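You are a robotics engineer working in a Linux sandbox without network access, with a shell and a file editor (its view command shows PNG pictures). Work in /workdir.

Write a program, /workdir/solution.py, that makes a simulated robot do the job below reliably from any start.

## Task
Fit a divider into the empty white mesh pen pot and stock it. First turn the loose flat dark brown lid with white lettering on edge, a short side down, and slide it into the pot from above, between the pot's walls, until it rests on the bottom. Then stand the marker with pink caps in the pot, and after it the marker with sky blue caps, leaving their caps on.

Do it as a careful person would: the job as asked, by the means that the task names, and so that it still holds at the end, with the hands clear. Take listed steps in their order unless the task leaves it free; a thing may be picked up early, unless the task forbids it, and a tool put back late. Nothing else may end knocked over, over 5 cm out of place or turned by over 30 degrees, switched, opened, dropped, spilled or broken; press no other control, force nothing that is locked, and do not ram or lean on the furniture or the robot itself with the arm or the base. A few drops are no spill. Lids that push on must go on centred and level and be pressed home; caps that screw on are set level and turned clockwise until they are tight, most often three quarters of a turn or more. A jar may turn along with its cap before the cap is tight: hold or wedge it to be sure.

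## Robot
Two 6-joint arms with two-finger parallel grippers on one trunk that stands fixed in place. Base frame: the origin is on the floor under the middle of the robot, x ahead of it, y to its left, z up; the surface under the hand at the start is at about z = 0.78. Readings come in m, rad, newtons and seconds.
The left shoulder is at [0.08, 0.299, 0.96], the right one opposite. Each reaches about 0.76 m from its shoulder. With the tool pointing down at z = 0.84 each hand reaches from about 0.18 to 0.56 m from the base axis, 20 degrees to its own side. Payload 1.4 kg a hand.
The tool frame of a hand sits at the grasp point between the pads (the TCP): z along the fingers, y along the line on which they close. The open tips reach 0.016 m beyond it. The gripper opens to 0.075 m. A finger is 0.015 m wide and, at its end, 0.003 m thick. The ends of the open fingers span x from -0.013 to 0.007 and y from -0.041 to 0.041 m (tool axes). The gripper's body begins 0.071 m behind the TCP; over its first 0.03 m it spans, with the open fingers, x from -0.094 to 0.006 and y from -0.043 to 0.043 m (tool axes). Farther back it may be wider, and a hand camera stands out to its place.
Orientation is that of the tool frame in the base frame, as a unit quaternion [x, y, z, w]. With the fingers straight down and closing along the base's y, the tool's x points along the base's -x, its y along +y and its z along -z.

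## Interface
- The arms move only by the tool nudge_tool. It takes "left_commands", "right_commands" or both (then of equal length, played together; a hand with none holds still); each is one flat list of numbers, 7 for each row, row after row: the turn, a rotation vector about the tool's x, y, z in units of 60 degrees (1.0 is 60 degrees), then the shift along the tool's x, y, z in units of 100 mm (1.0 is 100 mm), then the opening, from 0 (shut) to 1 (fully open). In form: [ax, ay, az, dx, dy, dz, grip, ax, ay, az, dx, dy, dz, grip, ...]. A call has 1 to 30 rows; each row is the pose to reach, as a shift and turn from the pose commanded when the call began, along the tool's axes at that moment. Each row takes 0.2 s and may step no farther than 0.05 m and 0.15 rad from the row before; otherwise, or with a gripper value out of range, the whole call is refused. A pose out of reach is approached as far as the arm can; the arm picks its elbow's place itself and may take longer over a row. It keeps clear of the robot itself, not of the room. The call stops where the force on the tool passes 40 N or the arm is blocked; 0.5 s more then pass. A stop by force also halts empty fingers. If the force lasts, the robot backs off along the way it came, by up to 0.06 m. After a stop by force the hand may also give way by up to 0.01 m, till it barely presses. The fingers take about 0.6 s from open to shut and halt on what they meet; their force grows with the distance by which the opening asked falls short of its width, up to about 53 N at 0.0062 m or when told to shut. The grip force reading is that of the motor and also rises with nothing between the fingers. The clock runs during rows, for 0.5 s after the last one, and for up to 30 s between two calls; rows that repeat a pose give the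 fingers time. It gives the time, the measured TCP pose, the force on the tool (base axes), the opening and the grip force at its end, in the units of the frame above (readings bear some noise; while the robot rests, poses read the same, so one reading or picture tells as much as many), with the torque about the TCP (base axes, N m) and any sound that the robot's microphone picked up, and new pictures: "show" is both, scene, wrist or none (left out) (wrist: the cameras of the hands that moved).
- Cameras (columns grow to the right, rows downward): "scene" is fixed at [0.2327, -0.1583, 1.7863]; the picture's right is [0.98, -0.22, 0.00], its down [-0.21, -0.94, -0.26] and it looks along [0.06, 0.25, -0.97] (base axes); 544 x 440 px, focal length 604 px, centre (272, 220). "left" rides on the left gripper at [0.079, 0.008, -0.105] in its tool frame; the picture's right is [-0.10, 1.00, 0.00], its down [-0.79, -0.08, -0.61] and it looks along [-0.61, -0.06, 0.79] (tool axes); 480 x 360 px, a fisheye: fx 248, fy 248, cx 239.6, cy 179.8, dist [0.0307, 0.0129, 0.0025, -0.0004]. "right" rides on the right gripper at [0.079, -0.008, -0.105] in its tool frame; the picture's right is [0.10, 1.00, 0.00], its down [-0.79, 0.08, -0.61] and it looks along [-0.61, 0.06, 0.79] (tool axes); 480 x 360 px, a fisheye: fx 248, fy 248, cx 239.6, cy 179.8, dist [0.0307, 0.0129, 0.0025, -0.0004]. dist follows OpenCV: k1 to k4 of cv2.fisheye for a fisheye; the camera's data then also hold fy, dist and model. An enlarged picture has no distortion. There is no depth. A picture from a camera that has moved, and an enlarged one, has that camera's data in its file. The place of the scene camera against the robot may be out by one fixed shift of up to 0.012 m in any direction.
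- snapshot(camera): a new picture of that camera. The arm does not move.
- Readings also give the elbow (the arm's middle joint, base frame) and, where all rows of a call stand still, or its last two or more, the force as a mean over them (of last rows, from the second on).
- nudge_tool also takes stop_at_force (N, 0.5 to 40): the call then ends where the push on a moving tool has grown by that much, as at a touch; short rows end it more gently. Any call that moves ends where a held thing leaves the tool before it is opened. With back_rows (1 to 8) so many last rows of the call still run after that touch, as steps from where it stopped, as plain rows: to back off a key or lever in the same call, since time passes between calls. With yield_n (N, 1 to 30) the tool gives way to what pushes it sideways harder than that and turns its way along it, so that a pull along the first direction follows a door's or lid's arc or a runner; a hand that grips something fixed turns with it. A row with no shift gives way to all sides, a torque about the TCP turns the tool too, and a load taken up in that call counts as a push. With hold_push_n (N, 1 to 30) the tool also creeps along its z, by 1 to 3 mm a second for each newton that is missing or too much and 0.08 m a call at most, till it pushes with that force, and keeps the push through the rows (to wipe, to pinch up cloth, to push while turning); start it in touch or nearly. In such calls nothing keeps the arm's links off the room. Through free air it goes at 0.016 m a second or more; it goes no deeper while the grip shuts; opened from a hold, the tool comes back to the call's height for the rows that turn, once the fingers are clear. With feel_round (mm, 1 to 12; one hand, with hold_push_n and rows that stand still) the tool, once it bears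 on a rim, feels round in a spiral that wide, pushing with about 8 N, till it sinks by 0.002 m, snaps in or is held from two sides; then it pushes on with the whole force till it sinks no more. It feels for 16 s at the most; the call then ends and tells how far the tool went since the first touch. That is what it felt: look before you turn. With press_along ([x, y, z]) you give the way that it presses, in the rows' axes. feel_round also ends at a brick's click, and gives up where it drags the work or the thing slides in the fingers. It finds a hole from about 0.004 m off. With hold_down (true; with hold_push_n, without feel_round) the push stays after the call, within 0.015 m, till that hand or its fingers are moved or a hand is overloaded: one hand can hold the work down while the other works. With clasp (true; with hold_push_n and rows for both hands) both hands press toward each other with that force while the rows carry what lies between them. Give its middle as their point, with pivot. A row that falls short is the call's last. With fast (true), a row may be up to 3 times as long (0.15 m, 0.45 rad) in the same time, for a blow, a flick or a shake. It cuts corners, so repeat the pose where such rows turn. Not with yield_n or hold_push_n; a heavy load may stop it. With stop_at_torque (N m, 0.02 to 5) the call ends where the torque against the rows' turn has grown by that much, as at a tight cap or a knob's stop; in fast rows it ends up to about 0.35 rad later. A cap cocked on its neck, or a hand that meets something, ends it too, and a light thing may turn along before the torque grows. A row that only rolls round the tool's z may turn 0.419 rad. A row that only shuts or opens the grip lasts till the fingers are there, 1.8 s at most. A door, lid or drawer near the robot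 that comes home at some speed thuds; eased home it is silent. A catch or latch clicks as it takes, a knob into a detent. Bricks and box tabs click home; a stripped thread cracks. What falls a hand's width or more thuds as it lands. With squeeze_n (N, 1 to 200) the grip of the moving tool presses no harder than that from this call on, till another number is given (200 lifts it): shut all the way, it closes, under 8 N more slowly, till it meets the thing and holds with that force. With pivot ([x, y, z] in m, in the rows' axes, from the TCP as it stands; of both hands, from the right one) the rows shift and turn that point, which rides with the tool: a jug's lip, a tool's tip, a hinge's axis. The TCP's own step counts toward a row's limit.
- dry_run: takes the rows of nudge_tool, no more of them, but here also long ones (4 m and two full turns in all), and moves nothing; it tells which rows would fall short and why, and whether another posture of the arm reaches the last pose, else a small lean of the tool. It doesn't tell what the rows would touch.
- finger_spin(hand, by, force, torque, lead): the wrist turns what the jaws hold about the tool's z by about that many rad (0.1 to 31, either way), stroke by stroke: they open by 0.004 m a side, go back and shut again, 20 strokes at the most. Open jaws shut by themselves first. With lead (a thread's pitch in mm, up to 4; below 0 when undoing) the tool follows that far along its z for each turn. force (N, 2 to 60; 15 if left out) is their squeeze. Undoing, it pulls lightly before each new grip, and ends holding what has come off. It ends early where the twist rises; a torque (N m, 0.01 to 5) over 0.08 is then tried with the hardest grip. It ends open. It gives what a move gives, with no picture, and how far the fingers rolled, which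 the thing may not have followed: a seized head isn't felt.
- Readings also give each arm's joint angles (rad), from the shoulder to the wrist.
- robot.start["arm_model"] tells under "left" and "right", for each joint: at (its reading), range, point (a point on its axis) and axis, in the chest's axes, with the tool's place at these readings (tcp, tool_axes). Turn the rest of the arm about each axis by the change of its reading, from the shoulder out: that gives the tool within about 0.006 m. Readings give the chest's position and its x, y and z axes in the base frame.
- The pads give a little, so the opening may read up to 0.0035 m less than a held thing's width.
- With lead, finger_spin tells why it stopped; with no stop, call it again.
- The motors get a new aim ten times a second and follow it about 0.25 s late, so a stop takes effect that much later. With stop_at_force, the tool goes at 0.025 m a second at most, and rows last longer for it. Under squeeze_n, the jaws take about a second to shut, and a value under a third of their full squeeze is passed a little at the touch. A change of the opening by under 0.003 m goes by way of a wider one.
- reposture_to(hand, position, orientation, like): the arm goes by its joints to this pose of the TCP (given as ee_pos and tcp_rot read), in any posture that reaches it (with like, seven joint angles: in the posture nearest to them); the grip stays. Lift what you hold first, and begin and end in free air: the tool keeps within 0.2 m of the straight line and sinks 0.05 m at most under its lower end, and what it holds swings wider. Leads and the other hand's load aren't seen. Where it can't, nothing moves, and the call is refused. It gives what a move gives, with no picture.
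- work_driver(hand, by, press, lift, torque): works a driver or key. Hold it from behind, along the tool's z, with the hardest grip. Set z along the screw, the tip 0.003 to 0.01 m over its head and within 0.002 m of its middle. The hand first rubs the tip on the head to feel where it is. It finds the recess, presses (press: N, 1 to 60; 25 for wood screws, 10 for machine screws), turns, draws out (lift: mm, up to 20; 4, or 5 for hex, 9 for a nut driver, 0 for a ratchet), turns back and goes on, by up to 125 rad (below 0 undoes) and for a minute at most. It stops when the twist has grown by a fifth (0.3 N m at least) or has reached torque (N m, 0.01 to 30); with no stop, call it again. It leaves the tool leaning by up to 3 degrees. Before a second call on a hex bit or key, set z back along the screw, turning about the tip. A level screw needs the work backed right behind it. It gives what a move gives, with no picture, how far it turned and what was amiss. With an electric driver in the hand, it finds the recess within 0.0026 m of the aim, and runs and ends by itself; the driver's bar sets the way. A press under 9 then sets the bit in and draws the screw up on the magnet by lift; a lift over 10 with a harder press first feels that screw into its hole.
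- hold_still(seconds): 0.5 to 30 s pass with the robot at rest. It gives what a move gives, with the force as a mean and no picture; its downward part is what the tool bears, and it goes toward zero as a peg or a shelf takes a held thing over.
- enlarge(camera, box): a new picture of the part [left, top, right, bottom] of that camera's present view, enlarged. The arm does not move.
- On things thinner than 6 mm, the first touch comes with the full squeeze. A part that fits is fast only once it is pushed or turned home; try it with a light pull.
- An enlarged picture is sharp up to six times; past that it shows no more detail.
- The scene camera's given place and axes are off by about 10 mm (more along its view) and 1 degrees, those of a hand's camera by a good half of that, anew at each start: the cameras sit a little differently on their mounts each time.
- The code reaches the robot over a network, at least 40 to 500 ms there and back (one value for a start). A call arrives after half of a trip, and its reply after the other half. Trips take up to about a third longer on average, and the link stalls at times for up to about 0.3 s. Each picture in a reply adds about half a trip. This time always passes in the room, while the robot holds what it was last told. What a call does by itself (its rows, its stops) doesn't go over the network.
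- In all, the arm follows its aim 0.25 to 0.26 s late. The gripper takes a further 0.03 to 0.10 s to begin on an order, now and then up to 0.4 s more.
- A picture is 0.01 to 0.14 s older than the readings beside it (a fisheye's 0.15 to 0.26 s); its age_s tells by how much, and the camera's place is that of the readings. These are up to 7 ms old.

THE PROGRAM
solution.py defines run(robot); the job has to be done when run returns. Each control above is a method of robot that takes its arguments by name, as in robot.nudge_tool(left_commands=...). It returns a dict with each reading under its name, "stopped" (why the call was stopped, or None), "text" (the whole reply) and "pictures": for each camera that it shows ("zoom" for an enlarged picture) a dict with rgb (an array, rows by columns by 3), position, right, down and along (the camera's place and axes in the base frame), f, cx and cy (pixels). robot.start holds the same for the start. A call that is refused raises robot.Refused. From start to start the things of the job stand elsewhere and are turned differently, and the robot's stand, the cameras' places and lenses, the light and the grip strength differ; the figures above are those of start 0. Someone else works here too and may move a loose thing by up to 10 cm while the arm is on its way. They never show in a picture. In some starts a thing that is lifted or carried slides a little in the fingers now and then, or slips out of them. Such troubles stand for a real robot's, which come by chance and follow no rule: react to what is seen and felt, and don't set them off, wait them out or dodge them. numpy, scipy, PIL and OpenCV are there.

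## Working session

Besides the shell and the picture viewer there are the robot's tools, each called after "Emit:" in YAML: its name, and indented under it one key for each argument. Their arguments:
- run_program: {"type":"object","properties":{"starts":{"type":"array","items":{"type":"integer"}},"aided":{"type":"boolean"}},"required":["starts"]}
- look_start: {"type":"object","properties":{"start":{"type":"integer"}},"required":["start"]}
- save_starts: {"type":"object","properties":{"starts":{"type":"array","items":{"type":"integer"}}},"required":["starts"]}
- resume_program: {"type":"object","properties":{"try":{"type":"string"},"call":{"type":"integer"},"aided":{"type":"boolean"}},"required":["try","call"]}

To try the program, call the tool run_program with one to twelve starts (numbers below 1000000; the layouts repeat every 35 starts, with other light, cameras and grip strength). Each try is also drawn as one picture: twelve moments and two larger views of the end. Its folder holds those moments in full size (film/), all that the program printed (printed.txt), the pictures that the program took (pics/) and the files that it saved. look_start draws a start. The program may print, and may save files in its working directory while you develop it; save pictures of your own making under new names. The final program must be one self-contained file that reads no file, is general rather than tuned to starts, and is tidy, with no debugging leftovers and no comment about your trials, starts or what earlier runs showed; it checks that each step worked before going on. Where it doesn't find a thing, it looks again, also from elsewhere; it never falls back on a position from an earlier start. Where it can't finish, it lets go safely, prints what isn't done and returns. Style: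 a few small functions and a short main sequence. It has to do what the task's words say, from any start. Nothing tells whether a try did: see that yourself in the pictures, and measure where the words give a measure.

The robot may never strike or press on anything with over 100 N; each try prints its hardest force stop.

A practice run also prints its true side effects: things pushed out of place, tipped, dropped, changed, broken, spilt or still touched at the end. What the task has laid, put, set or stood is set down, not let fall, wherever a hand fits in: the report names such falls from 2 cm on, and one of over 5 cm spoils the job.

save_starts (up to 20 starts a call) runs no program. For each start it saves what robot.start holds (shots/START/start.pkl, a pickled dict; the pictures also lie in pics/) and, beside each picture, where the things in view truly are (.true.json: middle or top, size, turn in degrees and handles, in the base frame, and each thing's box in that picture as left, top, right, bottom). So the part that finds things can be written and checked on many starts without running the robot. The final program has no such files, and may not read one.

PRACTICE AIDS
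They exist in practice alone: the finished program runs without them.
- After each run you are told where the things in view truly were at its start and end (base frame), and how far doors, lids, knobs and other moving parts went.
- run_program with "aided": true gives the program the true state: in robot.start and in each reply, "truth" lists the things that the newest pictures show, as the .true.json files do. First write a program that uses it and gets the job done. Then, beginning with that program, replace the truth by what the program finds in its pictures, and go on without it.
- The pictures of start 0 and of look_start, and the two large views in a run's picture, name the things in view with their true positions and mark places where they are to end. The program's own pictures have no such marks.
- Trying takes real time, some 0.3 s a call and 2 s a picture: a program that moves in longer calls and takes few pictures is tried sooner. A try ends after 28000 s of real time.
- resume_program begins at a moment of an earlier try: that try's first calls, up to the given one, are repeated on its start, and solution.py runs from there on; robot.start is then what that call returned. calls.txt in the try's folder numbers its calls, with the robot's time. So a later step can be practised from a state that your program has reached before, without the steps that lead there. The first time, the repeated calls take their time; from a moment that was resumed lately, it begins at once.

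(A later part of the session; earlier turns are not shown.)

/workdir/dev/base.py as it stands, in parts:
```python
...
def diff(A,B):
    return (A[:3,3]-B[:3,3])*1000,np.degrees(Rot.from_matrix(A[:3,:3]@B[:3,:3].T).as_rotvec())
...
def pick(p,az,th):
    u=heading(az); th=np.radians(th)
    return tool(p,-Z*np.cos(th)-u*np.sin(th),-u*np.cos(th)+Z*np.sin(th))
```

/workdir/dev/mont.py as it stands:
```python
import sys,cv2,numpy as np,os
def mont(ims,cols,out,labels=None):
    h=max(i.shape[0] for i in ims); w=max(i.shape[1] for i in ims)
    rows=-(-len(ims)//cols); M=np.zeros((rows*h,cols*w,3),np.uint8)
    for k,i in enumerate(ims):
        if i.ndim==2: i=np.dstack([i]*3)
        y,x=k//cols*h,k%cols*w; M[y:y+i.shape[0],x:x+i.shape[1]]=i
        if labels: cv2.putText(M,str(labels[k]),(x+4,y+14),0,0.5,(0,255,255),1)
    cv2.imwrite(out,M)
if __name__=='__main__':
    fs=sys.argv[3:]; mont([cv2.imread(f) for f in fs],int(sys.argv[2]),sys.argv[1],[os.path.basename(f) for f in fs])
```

View /tmp/m.png

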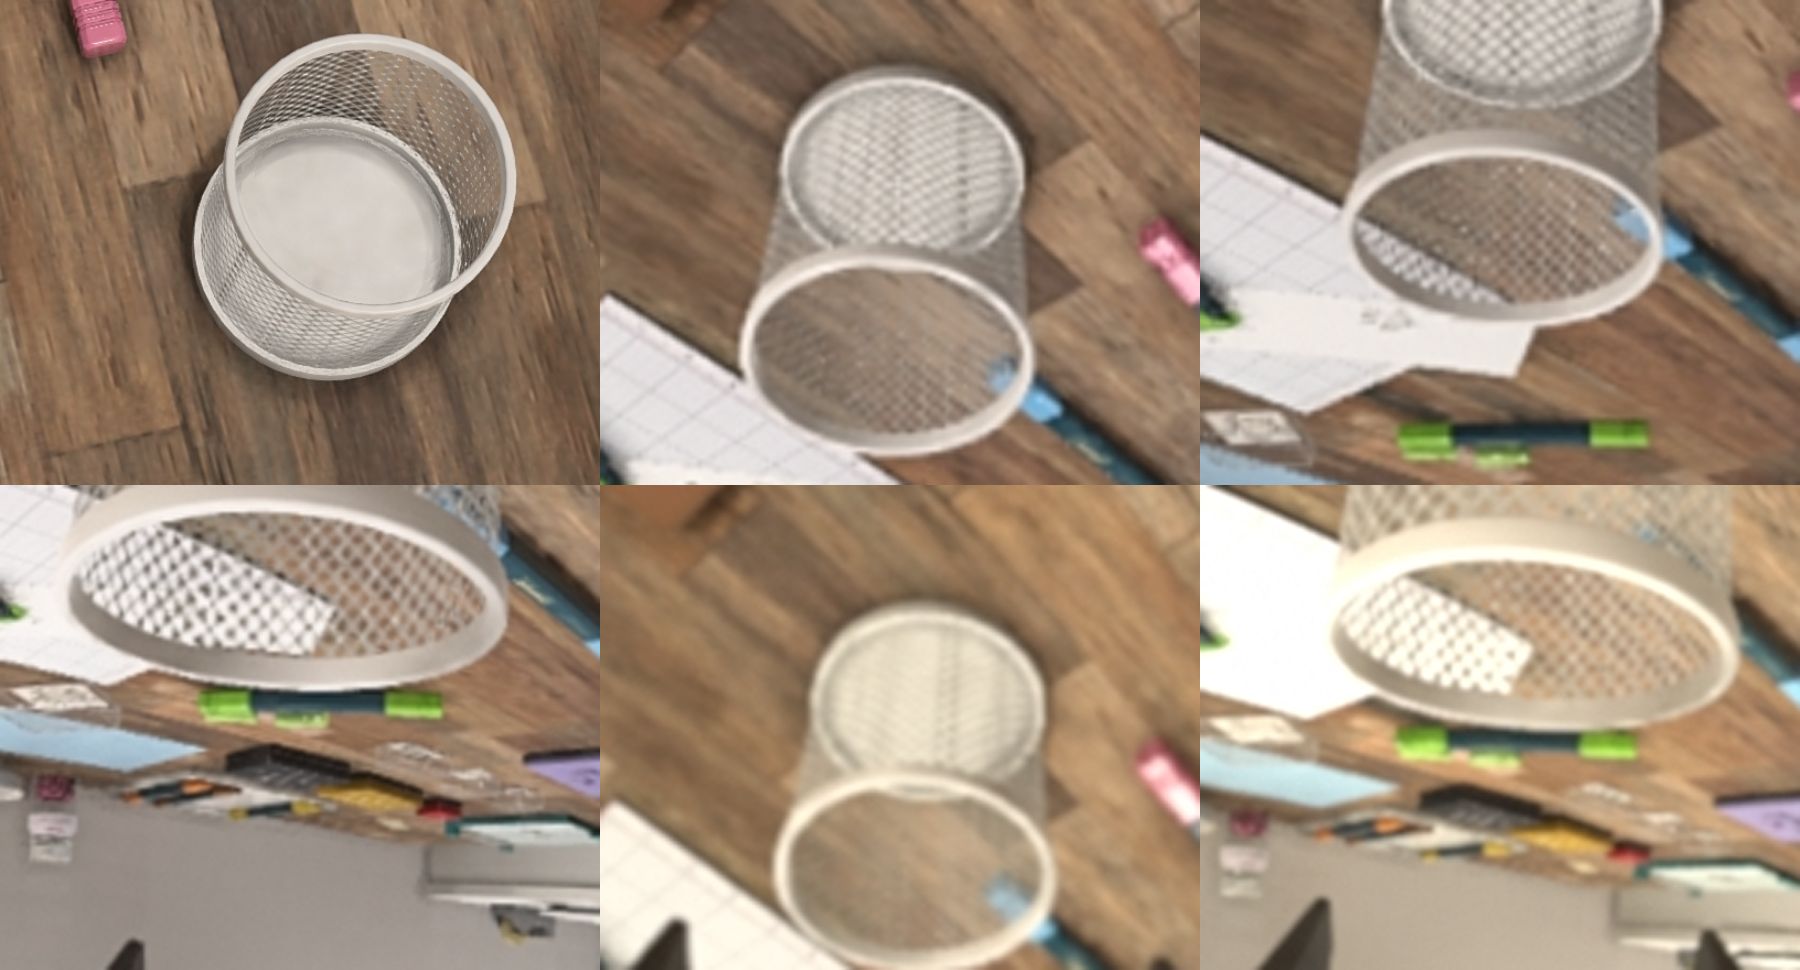

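```bash
mkdir -p /workdir/src && cd /workdir && cat > src/a_head.py <<'E'
"""Stand a lid on edge in a mesh pen pot as a divider, then stand the pink and the blue marker in it."""
import cv2
import numpy as np
from scipy.optimize import least_squares
from scipy.spatial.transform import Rotation

TABLE = 0.78
FLOOR, RIM, POT_RADIUS = TABLE + 0.004, TABLE + 0.098, 0.04
UP = np.array([0.0, 0.0, 1.0])
inv = np.linalg.inv
random = np.random.default_rng(0)


class Trouble(Exception):
    """A step did not work."""


# ---------------------------------------------------------------- geometry

def unit(v):
    return v / np.linalg.norm(v, axis=-1, keepdims=True)


def frame(axes, place):
    pose = np.eye(4)
    pose[:3, :3], pose[:3, 3] = axes, place
    return pose


def shift(place):
    return frame(np.eye(3), place)


def turn(axis, degrees):
    return frame(Rotation.from_euler(axis, degrees, degrees=True).as_matrix(), 0)


def motion(step):
    """The pose for a shift and a rotation vector."""
    return frame(Rotation.from_rotvec(step[3:]).as_matrix(), step[:3])


def step_between(a, b):
    """The shift and the rotation vector that lead from pose a to pose b, in the axes of a."""
    d = inv(a) @ b
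    return np.r_[d[:3, 3], Rotation.from_matrix(d[:3, :3]).as_rotvec()]


def carry(pose, points):
    return np.asarray(points) @ pose[:3, :3].T + pose[:3, 3]


def bearing(v):
    return np.degrees(np.arctan2(v[1], v[0]))


def circle(radius, count):
    angle = (np.arange(count) + 0.5) * 2 * np.pi / count
    return radius * np.c_[np.cos(angle), np.sin(angle), 0 * angle]


E
cat > src/b_vision.py <<'E'
# ---------------------------------------------------------------- pictures

CELL = 0.001
CORNER = np.array([0.15, -0.5, TABLE])
GRID = CORNER + CELL * np.moveaxis(np.mgrid[:700, :1100, :1], 0, -1)[:, :, 0]


def ramp(x, low, high):
    return np.clip((x - low) / (high - low), 0, 1)


def tints(rgb):
    """How much each pixel has of each colour of the job; rgb is relative to the table's colour."""
    red, green, blue = np.moveaxis(np.log(cv2.GaussianBlur(rgb, (0, 0), 0.7) + 0.03), -1, 0)
    warm, cool, light = red - green, blue - green, (red + green + blue) / 3
    return {"brown": ramp(warm, 0.02, 0.18) * ramp(cool, 0.2, 0.1),
            "pink": ramp(warm, -0.05, 0.15) * ramp(cool, 0.1, 0.4),
            "blue": ramp(warm, -0.2, -0.5) * ramp(cool, 0.2, 0.45) * ramp(light, -0.5, 0.0),
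            "teal": ramp(warm, -0.25, -0.65) * ramp(light, 0.0, -0.5),
            "black": ramp(red, -0.2, -1.0) * ramp(warm, -0.6, -0.4),
            "white": 2 * ramp(blue, -0.2, 1.4)}


class View:
    """A picture and its camera."""

    def __init__(self, picture):
        axes = np.c_[picture["right"], picture["down"], picture["along"]]
        self.pose = frame(Rotation.from_matrix(axes).as_matrix(), picture["position"])
        self.rgb, self.f, self.dist = picture["rgb"].astype(np.float32), picture["f"], picture.get("dist")
        self.centre = np.array([picture["cx"], picture["cy"]]) - (0.5 if self.dist is None else 0)

    def pixels(self, points, pose=None):
        local = carry(inv(self.pose if pose is None else pose), points)
        if self.dist is None:
            scale = 1 / np.maximum(local[..., 2], 1e-3)
        else:
            off = np.hypot(local[..., 0], local[..., 1]) + 1e-9
            angle = np.arctan2(off, local[..., 2])
            scale = angle * np.polyval(np.r_[self.dist[::-1], 1], angle ** 2) / off
        return local[..., :2] * (self.f * scale)[..., None] + self.centre

    def sample(self, image, points):
        """The image's values at a 2-d array of points; NaN outside the picture."""
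        return cv2.remap(image, self.pixels(points).astype(np.float32), None, cv2.INTER_LINEAR,
                         borderValue=(np.nan,) * 3)

    def balance(self, colour=None):
        """Take colours relative to the given one, or else to the usual colour of the table in view."""
        if colour is None:
            seen = self.sample(self.rgb, GRID[100:500:6, ::6]).reshape(-1, 3)
            colour = np.median(seen[seen[:, 0] > 1.1 * seen[:, 2] + 8], axis=0)
        self.rgb = self.rgb / np.float32(colour)
        self.tints = tints(self.rgb)
        return self


def grain(rgb):
    grey = np.log(np.nan_to_num(rgb.mean(2), nan=1.0) + 0.2)
    return cv2.GaussianBlur(grey, (0, 0), 1.0) - cv2.GaussianBlur(grey, (0, 0), 6)


def top_view(views, pick, height=0.0, stride=1):
    """Several views put together as one picture of a level plane, seen from straight above."""
    whole = None
    for view in views:
        part = view.sample(pick(view), GRID[::stride, ::stride] + height * UP)
        whole = part if whole is None else np.where(np.isnan(part), whole, part)
    return whole


def matches(seen, table, reach, half=20):
    """Places of patches in one top view, and where the same wood grain lies in the other."""
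    usable = cv2.erode(np.uint8((seen[..., 0] > 0.45) & np.isfinite(table[..., 0])), np.ones((2 * half + 1,) * 2))
    seen, table, edge = grain(seen), grain(table), half + reach
    for i, j in np.argwhere(usable[edge:-edge:half, edge:-edge:half]) * half + edge:
        fit = cv2.matchTemplate(table[i - edge:i + edge + 1, j - edge:j + edge + 1],
                                seen[i - half:i + half + 1, j - half:j + half + 1], cv2.TM_CCOEFF_NORMED)
        m, n = np.unravel_index(fit.argmax(), fit.shape)
        if fit[m, n] > 0.55 and 0 < min(m, n) and max(m, n) < 2 * reach:
            fine = [(a - c) / (2 * (a - 2 * b + c) - 1e-9) for a, b, c in (fit[m - 1:m + 2, n], fit[m, n - 1:n + 2])]
            yield GRID[i, j], GRID[i, j] + CELL * np.r_[np.add([m, n], fine) - reach, 0]


def register(view, table):
    """Correct the place of a hand's camera by the table's grain. Tells whether that worked."""
    given = view.pose
    for reach in (45, 8, 3):
        pairs = np.array(list(matches(view.sample(view.rgb, GRID), table, reach)))
        if len(pairs) < 12:
            break
        pixels, step = view.pixels(pairs[:, 0]), np.zeros(6)
        for scale in (8, 3, 1, 0.4):
            fit = least_squares(lambda s: (view.pixels(pairs[:, 1], view.pose @ motion(s)) - pixels).ravel(),
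                                step, loss="cauchy", f_scale=scale, x_scale=[1, 1, 1, 5, 5, 5])
            step = fit.x
        view.pose = view.pose @ motion(step)
        view.good = int(np.sum(np.hypot(*fit.fun.reshape(-1, 2).T) < 1))
    else:
        if view.good >= 20:
            return True
    view.pose = given
    return False


# ---------------------------------------------------------------- the things, and how to find them

class Thing:
    """Convex coloured parts and white lines, in the thing's own axes: x along it, z up as it lies."""

    def __init__(self, name, height, parts, lines=()):
        self.name, self.height, self.parts, self.lines = name, height, parts, lines

    def probes(self, eye):
        """For each part, seen from eye: points that should have its tint, and two beside each that should not."""
        for tint, corners in self.parts:
            middle = corners.mean(0)
            ahead = unit(middle - eye)
            flat = (corners - eye) / ((corners - eye) @ ahead)[:, None] @ np.linalg.svd([ahead])[2][1:].T
            hull = corners[cv2.convexHull(np.float32(flat), returnPoints=False)[:, 0]]
            points, normals = along_line(np.r_[hull, hull[:1]], eye)
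            normals *= np.sign(np.sum(normals * (points - middle), axis=1, keepdims=True))
            yield tint, np.hstack([[points - d * normals, points + d * normals, points + d * normals]
                                   for d in (0.0008, 0.0025)])
        for line, widths in self.lines:
            points, normals = along_line(line, eye)
            yield "white", np.hstack([[points, points - d * normals, points + d * normals] for d in widths])


def along_line(line, eye, spacing=0.004):
    """Evenly spaced points of a line, and the directions across it as seen from eye."""
    length = np.r_[0, np.cumsum(np.linalg.norm(np.diff(line, axis=0), axis=1))]
    at = np.arange(spacing / 2, length[-1], spacing)
    points = np.stack([np.interp(at, length, column) for column in line.T], axis=1)
    return points, unit(np.cross(np.diff(line, axis=0)[np.searchsorted(length, at) - 1], points - eye))


def rod(radius, start, end):
    ring = circle(radius, 12)[:, ::-1]
    return np.r_[ring + [start, 0, 0], ring + [end, 0, 0]]


def marker(tint):
    return Thing(f"{tint} marker", 0.0067, [("teal", rod(0.0066, -0.0445, 0.0445)),
                                            (tint, rod(0.007, -0.0795, -0.0445)), (tint, rod(0.007, 0.0445, 0.0795))])


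def lid():
    outline = circle(0.005, 16)
    outline += np.sign(outline) * [0.042, 0.029, 0]
    return Thing("lid", 0.0057, [("brown", np.r_[outline - 0.0055 * UP, outline + 0.004 * UP])],
                 [(np.array([[-0.03, 0, 0.0057], [0.03, 0, 0.0057]]), (0.006,))])


def fingers():
    finger = np.array([[x, y, z] for z, xs, ys in ((0.016, (0.002, 0.007), (0.0375, 0.04)),
                                                   (-0.02, (-0.02, 0.007), (0.0375, 0.052))) for x in xs for y in ys])
    return Thing("fingers", 0, [("black", finger), ("black", finger * [1, -1, 1])])


LID, PINK, BLUE, FINGERS = lid(), marker("pink"), marker("blue"), fingers()
POT = Thing("pot", RIM - TABLE, [], [(circle(0.0386, 48)[np.arange(49) % 48] - 0.0007 * UP, (0.0022, 0.004))])


def fit(view, thing, pose, spread):
    """The pose near the given one at which the thing best matches the view, and how well (0 to 1).

    spread tells how far it may be off: three shifts in mm and three turns in degrees, in the thing's axes."""
    spread = np.r_[np.multiply(spread[:3], 0.001), np.radians(spread[3:])]

    def score(trials):
        axes = pose[:3, :3] @ Rotation.from_rotvec(trials[:, 3:] * spread[3:]).as_matrix()
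        places = carry(pose, trials[:, :3] * spread[:3])
        contrast = []
        for tint, points in thing.probes(carry(inv(pose), view.pose[:3, 3])):
            values = view.sample(view.tints[tint], points.reshape(-1, 3) @ axes.transpose(0, 2, 1) + places[:, None])
            on, left, right = np.split(values, 3, axis=1)
            contrast.append(np.tanh(1.5 * np.maximum(np.nan_to_num(on - np.maximum(left, right)), 0)))
        return np.hstack(contrast).mean(1)

    mean, scatter = np.zeros(6), np.eye(6)
    for count in [1200] + [250] * 14:
        trials = random.multivariate_normal(mean, scatter, count)
        best = trials[np.argsort(0.002 * np.sum(trials ** 2, axis=1) - score(trials))[:25]]
        scatter = 0.3 * scatter + 0.7 * (best - mean).T @ (best - mean) / len(best)
        mean = best.mean(0)
    return pose @ motion(mean * spread), score(mean[None])[0]


def search(views, thing, count=3):
    """The likeliest poses of a thing that lies or stands anywhere on the table."""
    probes = list(thing.probes(UP))
    tops = {tint: top_view(views, lambda v: v.tints[tint], thing.height, 2) for tint, _ in probes}
    yaws = [0] if thing is POT else np.arange(0, 180, 6)
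    scores = np.zeros((len(yaws),) + GRID[::2, ::2].shape[:2], np.float32)
    for score, yaw in zip(scores, yaws):
        for tint, points in probes:
            kernel = np.zeros((91, 91), np.float32)
            cells = np.rint(carry(turn("z", yaw), points)[..., :2] / (2 * CELL)).astype(int) + 45
            np.add.at(kernel, (cells[..., 0], cells[..., 1]), np.array([[2], [-1], [-1]]))
            score += cv2.filter2D(np.nan_to_num(tops[tint]), -1, kernel)
    for _ in range(count):
        k, i, j = np.unravel_index(scores.argmax(), scores.shape)
        scores[:, max(i - 15, 0):i + 15, max(j - 15, 0):j + 15] = 0
        yield shift(GRID[2 * i, 2 * j] + thing.height * UP) @ turn("z", yaws[k])


E
cat > dev/lib.py <<'E'
import pickle,json,sys,time,glob
sys.path.insert(0,'/workdir/dev')
from mont import mont
for _f in sorted(glob.glob('/workdir/src/[a-y]_*.py')): exec(compile(open(_f).read(),_f,'exec'))
np.set_printoptions(precision=1,suppress=True,linewidth=200)
def show(view,k=2):
    return cv2.resize(np.clip(view.rgb*[125,105,85],0,255).astype(np.uint8)[...,::-1],None,fx=k,fy=k,interpolation=cv2.INTER_CUBIC)
def draw(im,view,thing,pose,k=2,col=(0,255,0)):
    for (tint,p),line in zip(thing.probes(carry(inv(pose),view.pose[:3,3])),[0]*len(thing.parts)+[1]*9):
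        q=p[0] if line else (p[0]+p[1])/2
        for u in (view.pixels(carry(pose,q))+.5)*k-.5:
            if abs(u).max()<5000: cv2.circle(im,(int(round(u[0])),int(round(u[1]))),1,col,-1)
    return im
def tpose(r,h): return frame(Rotation.from_quat(r[h+'_tcp_rot']).as_matrix(),r[h+'_ee_pos'])
def mmdeg(s): return np.r_[s[:3]*1000,np.degrees(s[3:])]
E
cat > /tmp/a.py <<'E'
exec(open('dev/lib.py').read())
for s in range(40):
    st=pickle.load(open(f'shots/{s}/start.pkl','rb'))
    tr={t['name']:t for t in json.load(open(f'shots/{s}/pics/000_scene.true.json'))['things'] if 'centre' in t}
    v=View(st['pictures']['scene']).balance(); out=f'{s:2d}'; t0=time.time()
    for th,n,off in ((LID,'brown ink pad lid',0),(POT,'pen pot',0),(PINK,'pink marker',.015),(BLUE,'sky blue marker',.015)):
        res=[fit(v,th,p,(3,3,0,0,0,3)) for p in search([v],th,2)]
        e=(res[0][0][:2,3]-np.array(tr[n]['centre'])[:2]+[0,off])*1000 if n in tr else np.zeros(2)
        out+=f' | {th.name[:4]} {e[0]:5.0f}{e[1]:5.0f} {res[0][1]:.2f} {res[1][1]:.2f}'
    print(out,round(time.time()-t0,1))
E
python /tmp/a.py
```

```text
 0 | lid    14    7 0.45 0.19 | pot    -0  -10 0.07 0.01 | pink    13   11 0.51 0.29 | blue    16   13 0.48 0.25 7.5
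 1 | lid     3   -0 0.31 0.18 | pot     4   -9 0.30 0.00 | pink     6  -10 0.40 0.23 | blue     5  -14 0.28 0.23 8.2
 2 | lid   -34    4 0.37 0.20 | pot   -33   -2 0.38 0.00 | pink   -35   -2 0.43 0.24 | blue   -36    0 0.35 0.23 8.7
 3 | lid    -7  -21 0.34 0.17 | pot    -6  -23 0.28 0.00 | pink    -6  -24 0.27 0.21 | blue    -6  -23 0.39 0.21 8.2
 4 | lid   -14    3 0.40 0.21 | pot   -15   -3 0.42 0.01 | pink   -15   -3 0.45 0.28 | blue   -15   -2 0.37 0.29 7.3
 5 | lid    43   -6 0.33 0.18 | pot    42  -11 0.25 0.00 | pink    44  -11 0.47 0.26 | blue    44  -11 0.43 0.26 8.0
 6 | lid    -9  -17 0.40 0.16 | pot    -7  -22 0.31 0.03 | pink    -7  -22 0.47 0.23 | blue    -8  -22 0.26 0.23 8.0
 7 | lid    -8   28 0.26 0.13 | pot    -7   20 0.27 0.01 | pink    -7   21 0.46 0.26 | blue    -7   21 0.43 0.26 6.1
 8 | lid   -24   -5 0.29 0.13 | pot   -25  -14 0.26 0.00 | pink   -27  -16 0.34 0.22 | blue   -29  -13 0.25 0.22 6.2
 9 | lid    14  -10 0.37 0.17 | pot    14  -13 0.22 0.00 | pink    14  -13 0.42 0.27 | blue    14  -12 0.34 0.27 6.0
10 | lid    11    9 0.40 0.20 | pot    10   -2 0.39 0.01 | pink    13   -0 0.48 0.29 | blue    12   -0 0.32 0.29 6.1
11 | lid     2   21 0.41 0.23 | pot     4   28 0.26 0.01 | pink     0   31 0.31 0.30 | blue   180 -172 0.31 0.22 6.4
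12 | lid    -4  -13 0.63 0.18 | pot    -3  -12 0.40 0.04 | pink    -5  -13 0.46 0.25 | blue    -6  -13 0.42 0.19 6.2
13 | lid   -17  -22 0.26 0.19 | pot   -16  -27 0.25 0.00 | pink   -16  -28 0.55 0.54 | blue   -17  -27 0.38 0.28 6.3
14 | lid     9   -3 0.35 0.19 | pot     4   -7 0.37 0.01 | pink     5   -9 0.36 0.21 | blue   176 -201 0.22 0.20 6.4
15 | lid   154  247 0.04 0.00 | pot    -1  -16 0.30 0.00 | pink    -5  -17 0.64 0.63 | blue    -5  -15 0.42 0.32 6.5
16 | lid     1    1 0.40 0.19 | pot    -1   -0 0.42 0.04 | pink     1   -1 0.59 0.31 | blue     0   -1 0.63 0.29 7.5
17 | lid    10    5 0.19 0.13 | pot   -14  -18 0.06 0.01 | pink    11   10 0.44 0.21 | blue    14   11 0.36 0.21 10.2
18 | lid   -15   -4 0.36 0.14 | pot   -12   -9 0.31 0.01 | pink   -12   -7 0.43 0.22 | blue   -12   -7 0.39 0.22 9.0
19 | lid    -9    1 0.29 0.16 | pot    -7   -5 0.23 0.00 | pink    -6   -5 0.33 0.18 | blue    -6   -3 0.29 0.18 7.4
20 | lid    -4   13 0.39 0.20 | pot    -1    6 0.35 0.01 | pink     1    9 0.43 0.20 | blue     2    8 0.47 0.22 7.2
21 | lid    11    2 0.21 0.00 | pot     9    3 0.38 0.01 | pink     7    3 0.54 0.53 | blue     8    5 0.40 0.27 8.6
22 | lid    30   11 0.31 0.17 | pot   360   -7 0.01 0.00 | pink   294 -178 0.22 0.19 | blue    34    7 0.22 0.22 7.4
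23 | lid    14   27 0.33 0.18 | pot    13   19 0.33 0.02 | pink    11   20 0.53 0.23 | blue    11   21 0.50 0.25 6.5
24 | lid     3   22 0.39 0.21 | pot     4   14 0.37 0.00 | pink     5   18 0.43 0.26 | blue     5   19 0.41 0.26 6.6
25 | lid    24  -15 0.31 0.18 | pot    23  -10 0.35 0.01 | pink    24  -11 0.50 0.26 | blue    24  -10 0.56 0.29 7.1
26 | lid    12  -14 0.32 0.17 | pot    12  -17 0.28 0.00 | pink    11  -18 0.45 0.22 | blue    11  -16 0.36 0.22 6.7
27 | lid     5   13 0.41 0.19 | pot     2    9 0.35 0.01 | pink    -2    7 0.49 0.48 | blue    -2   10 0.48 0.21 7.1
28 | lid    12    4 0.24 0.21 | pot    13   -3 0.35 0.02 | pink    13   -3 0.55 0.55 | blue    13   -2 0.51 0.27 7.3
29 | lid   -14   12 0.37 0.19 | pot   -14    5 0.40 0.00 | pink   -15    5 0.47 0.22 | blue   -15    7 0.46 0.22 7.0
30 | lid   -23   -2 0.36 0.24 | pot   -23  -13 0.40 0.01 | pink   -20  -12 0.29 0.23 | blue   -21  -13 0.35 0.23 7.4
31 | lid     3    4 0.39 0.13 | pot     3    2 0.32 0.00 | pink     1    3 0.43 0.18 | blue     1    4 0.41 0.18 7.1
32 | lid   -14  -24 0.37 0.10 | pot   -10  -26 0.34 0.00 | pink    -9  -24 0.35 0.21 | blue   158 -229 0.21 0.19 7.4
33 | lid     6   18 0.34 0.18 | pot     5   12 0.37 0.01 | pink     6   14 0.39 0.29 | blue     6   14 0.57 0.28 8.2
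34 | lid    -3   13 0.40 0.19 | pot    -3   10 0.31 0.04 | pink    -4   11 0.40 0.24 | blue   172 -190 0.24 0.21 7.9
35 | lid    10    1 0.37 0.18 | pot    10   -8 0.30 0.01 | pink    12   -6 0.44 0.21 | blue   182 -207 0.22 0.21 7.8
36 | lid    -1   -0 0.44 0.26 | pot    -2   -6 0.41 0.02 | pink    -2   -8 0.52 0.26 | blue    -3   -6 0.46 0.27 8.2
37 | lid    16   -0 0.24 0.19 | pot    15    6 0.17 0.04 | pink    15   11 0.50 0.29 | blue    17   10 0.36 0.31 7.4
38 | lid    -1   -0 0.37 0.24 | pot     2   -6 0.35 0.01 | pink     5   -3 0.27 0.26 | blue     6   -4 0.38 0.26 8.1
39 | lid     0    9 0.43 0.25 | pot    -2    4 0.35 0.00 | pink    -1    5 0.46 0.29 | blue    -1    6 0.44 0.29 8.1
```

```bash
cd /workdir && cat > /tmp/a.py <<'E'
exec(open('dev/lib.py').read())
ims=[]
for s in (0,1,3,8):
    L=pickle.load(open(f'runs/007_start{s}/log.pkl','rb'))
    tr={t['name']:t for t in L[0][1]['truth'] if 'centre' in t}
    v=View(L[3][1]['pictures']['scene']).balance()
    zs=[View(r['pictures']['zoom']).balance() for t,r in L if t=='quad'][:2]
    for th,n,off in ((LID,'brown ink pad lid',0),(POT,'pen pot',0),(PINK,'pink marker',.015),(BLUE,'sky blue marker',.015)):
        t0=time.time(); p=next(search([v]+zs,th)); t1=time.time()
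        z=min(zs,key=lambda z:np.linalg.norm(z.pixels(p[:3,3])-[272,220]))
        p,sc=fit(z,th,p,(3,3,0,0,0,3))
        print(s,th.name,(p[:2,3]-np.array(tr[n]['centre'])[:2]+[0,off])*1000 if n in tr else None,round(bearing(p[:3,0]),1),round(sc,2),round(t1-t0,2),round(time.time()-t1,2))
        im=draw(show(z,3),z,th,p,3); u=(z.pixels(p[:3,3])*3).astype(int); im=np.pad(im,((300,300),(300,300),(0,0))); ims.append(im[u[1]+60:u[1]+540,u[0]+100:u[0]+500])
mont(ims[:12],4,'/tmp/m.png')
E
python /tmp/a.py
```

```text
0 lid [15.4  5.9] 90.1 0.52 1.15 0.32
0 pot [16.7  7.6] 2.0 0.25 0.07 0.23
0 pink marker [13.3 10.3] 90.3 0.71 1.6 0.36
0 blue marker [16.3 12.7] 90.2 0.71 1.61 0.41
1 lid [ 3.6 -0.9] 89.6 0.44 1.7 0.47
1 pot [ 3.9 -8.7] -0.3 0.46 0.08 0.28
1 pink marker [ 6.2 -9.1] 89.6 0.65 2.21 0.49
1 blue marker [ 5.1 -9.7] 89.6 0.59 1.74 0.38
3 lid [ -5.9 -21.7] 90.4 0.4 1.3 0.35
3 pot [ -5.6 -23.8] -0.4 0.34 0.06 0.2
3 pink marker [ -6. -24.] 90.0 0.0 1.68 0.42
3 blue marker [ -6. -24.] 90.0 0.0 1.7 0.38
8 lid [-23.8 -14.4] 89.9 0.27 1.06 0.31
8 pot [-25.3 -13.9] -1.1 0.45 0.06 0.19
8 pink marker [-28. -18.] 90.0 0.0 2.08 0.5
8 blue marker [-30.1 -14.1] 91.2 0.26 2.06 0.51
```

View /tmp/m.png

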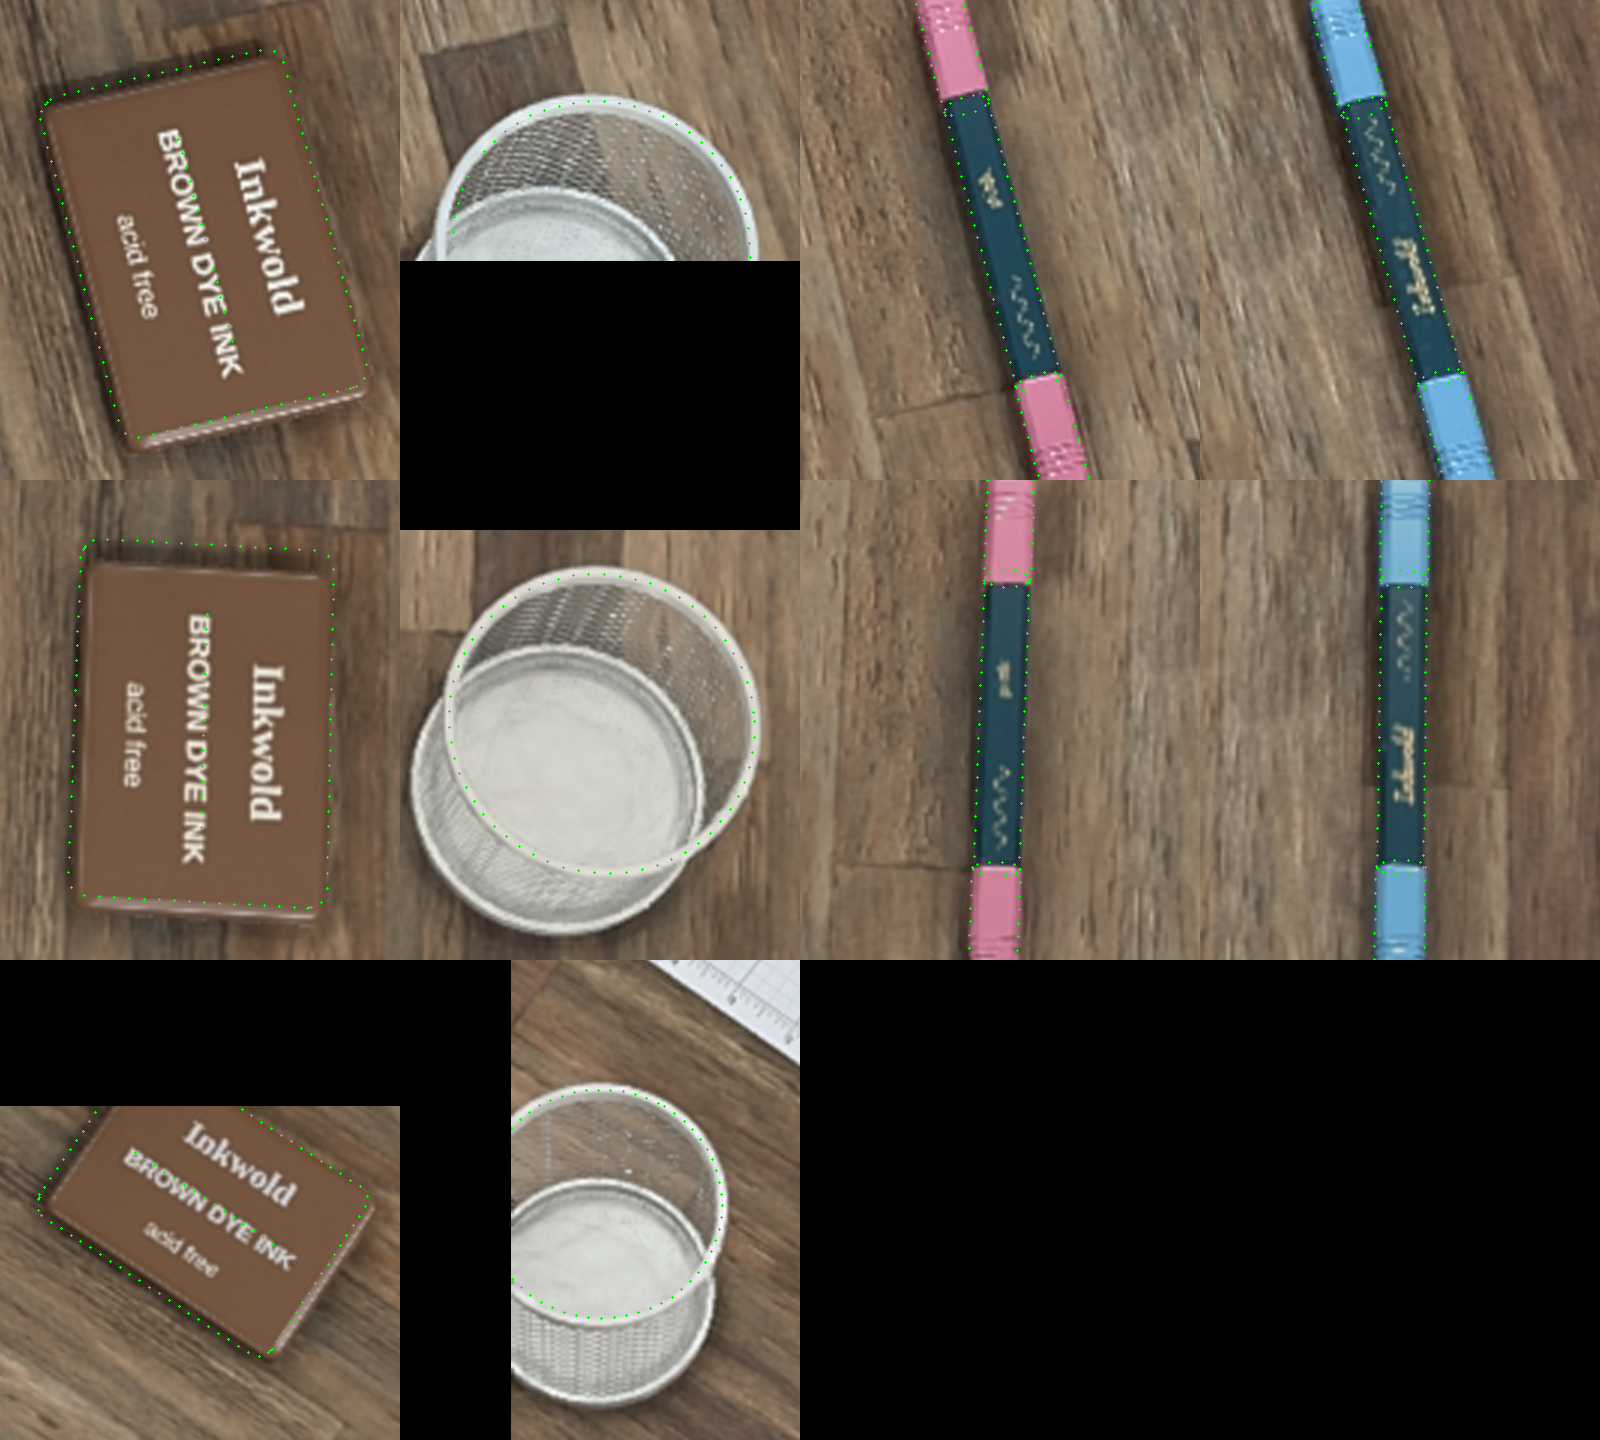

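```bash
cd /workdir && cat > /tmp/a.py <<'E'
exec(open('dev/lib.py').read())
def load(f):
    j=json.load(open(f[:-4]+'.json')); return j
print(load('runs/003_start0/pics/002_zoom.png'))
L=pickle.load(open('runs/003_start0/log.pkl','rb'))
zs=[View(r['pictures']['zoom']).balance() for t,r in L[:4] if 'zoom' in r['pictures']]
tr={t['name']:t for t in L[0][1]['truth'] if 'centre' in t}
for th,n,off,z in ((POT,'pen pot',0,zs[0]),(PINK,'pink marker',.015,zs[2]),(BLUE,'sky blue marker',.015,zs[2]),(LID,'brown ink pad lid',0,zs[1])):
    c=np.array(tr[n]['centre'])+[.015,.01-off,0]; c[2]=TABLE+th.height; p=shift(c)@turn('z',90)
    p,sc=fit(z,th,p,(6,6,0,0,0,2))
    for k in range(3):
        ray=unit(z.pose[:3,3]-p[:3,3])
        best=max(((fit(z,th,shift(ray*d)@p,(1,1,0,0,0,.3)),d) for d in np.arange(-.05,.051,.005)),key=lambda x:x[0][1]); print(th.name,best[1],best[0][1],best[0][0][:3,3]*1000); break
g=np.moveaxis(np.mgrid[-.04:.04:.0001,-.055:.055:.0001,:1],0,-1)[:,:,0][...,[1,0,2]]*[1,-1,1]+[0,0,.0057]
im=np.clip(z.sample(z.rgb,carry(p,g))*[125,105,85],0,255).astype(np.uint8)[...,::-1].copy()
for x in range(50,1100,100): cv2.line(im,(x,0),(x,15),(0,255,0)); cv2.line(im,(x,785),(x,800),(0,255,0))
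for y in range(0,800,100): cv2.line(im,(0,y),(15,y),(0,255,0))
cv2.imwrite('/tmp/m.png',im)
E
python /tmp/a.py
```

```text
{'position': [0.2327, -0.1583, 1.7863], 'right': [0.976, -0.2177, 0.0], 'down': [-0.2102, -0.9425, -0.2599], 'along': [0.0566, 0.2537, -0.9656], 'f': 2955.1, 'cx': -177.8, 'cy': -283.6, 'age_s': 0.053}
pot 0.04499999999999994 0.5086487 [426.2  39.8 920.8]
pink marker 0.014999999999999972 0.76185864 [381.4 205.3 800.6]
blue marker 0.009999999999999967 0.74270535 [474.1 229.1 795.8]
lid -0.005000000000000025 0.5073344 [416.6 -93.8 780.8]
```

View /tmp/m.png

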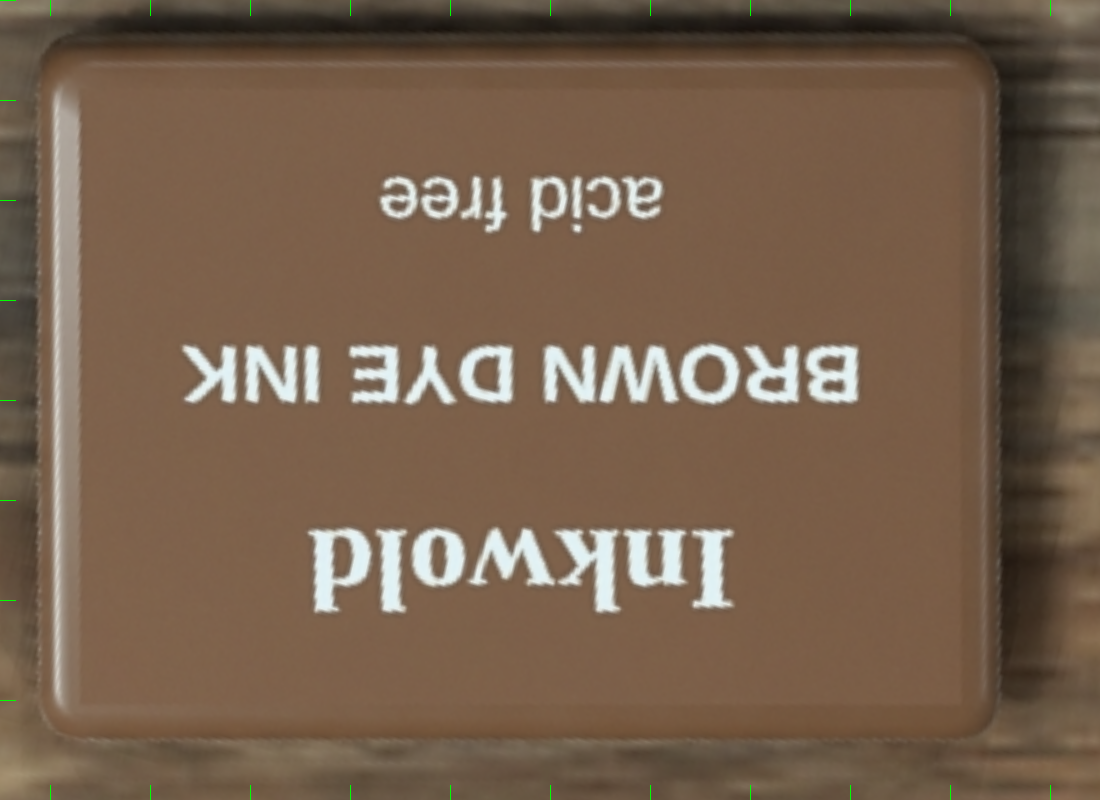

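```bash
cd /workdir && python - <<'E'
s=open('src/b_vision.py').read()
s=s.replace('''                 [(np.array([[-0.03, 0, 0.0057], [0.03, 0, 0.0057]]), (0.006,))])''','''                 [])''')
open('/tmp/b_nolines.py','w').write(s)
E
cat > /tmp/a.py <<'E'
exec(open('dev/lib.py').read())
LID.lines=[]
ims=[]
for s in (0,1,3,8):
    L=pickle.load(open(f'runs/007_start{s}/log.pkl','rb'))
    v=View(L[3][1]['pictures']['scene']).balance()
    zs=[View(r['pictures']['zoom']).balance() for t,r in L if t=='quad']
    table=top_view([v]+zs,lambda v:v.rgb); p0=next(search([v]+zs,LID))
    for r in [r for t,r in L if t=='pick'][0:6:2]+[[r for t,r in L if t=='pick'][1]]:
        w=View(r['pictures']['right']).balance(); t0=time.time(); ok=register(w,table); t1=time.time()
        p,sc=fit(w,LID,p0,(4,4,4,0,0,3))
        g=np.moveaxis(np.mgrid[-.04:.04:.00025,-.055:.055:.00025,:1],0,-1)[:,:,0][...,[1,0,2]]*[1,-1,1]+[0,0,.0057]
        ink=w.sample(w.tints['white'],carry(p,g))[146:156,40:400].mean(0); xs=np.nonzero(ink>(ink.max()*.3+np.nanmin(ink)*.7))[0]
        print(s,ok,w.good,round(t1-t0,1),p[:3,3]*1000,round(bearing(p[:3,0]),1),round(sc,2),'text mid',((xs[0]+xs[-1])/2+40)*.25-55,'len',(xs[-1]-xs[0]+1)*.25)
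        im=np.clip(np.nan_to_num(w.sample(w.rgb,carry(p,g)))*[125,105,85],0,255).astype(np.uint8)[...,::-1].copy()
        cv2.rectangle(im,(32,24),(408,296),(0,255,0)); ims.append(im)
mont(ims,4,'/tmp/m.png')
E
python /tmp/a.py
```

```text
0 True 215 1.1 [417.6 -95.1 774. ] 90.0 0.46 text mid 0.125 len 70.0
0 True 110 0.9 [ 414.3 -101.2  790.4] 89.7 0.48 text mid 4.25 len 65.25
0 True 109 0.9 [417.8 -95.5 778. ] 89.9 0.48 text mid 0.75 len 69.75
0 True 153 1.0 [417.5 -95.5 776.2] 90.3 0.46 text mid 0.5 len 69.75
1 True 189 1.2 [ 456.1 -153.3  762.6] 89.4 0.48 text mid 0.5 len 70.25
1 True 92 1.1 [ 453.8 -157.5  779.3] 88.8 0.46 text mid 3.125 len 67.0
1 True 83 1.0 [ 453.8 -158.9  782.2] 88.7 0.47 text mid 4.25 len 65.75
1 True 136 1.2 [ 453.7 -157.7  778.9] 89.2 0.43 text mid 3.125 len 66.5
3 True 279 1.6 [ 446.  -173.6  767.7] 89.7 0.46 text mid 0.5 len 70.25
3 True 145 1.1 [ 446.5 -174.   774.1] 89.9 0.49 text mid 0.625 len 70.0
3 True 122 0.9 [ 445.2 -176.   779.6] 89.8 0.41 text mid 2.25 len 67.75
3 True 213 1.2 [ 446.2 -174.   771. ] 90.2 0.49 text mid 0.625 len 70.5
8 True 320 1.9 [ 376.4 -105.9  779. ] 91.8 0.33 text mid -3.75 len 66.25
8 True 157 1.3 [ 378.4 -108.3  768.3] 90.6 0.46 text mid 1.125 len 70.0
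8 True 144 1.3 [ 376.6 -113.3  780.4] 89.8 0.46 text mid 4.375 len 65.5
8 True 249 1.6 [ 376.4 -113.3  779.5] 90.5 0.38 text mid 4.0 len 66.25
```

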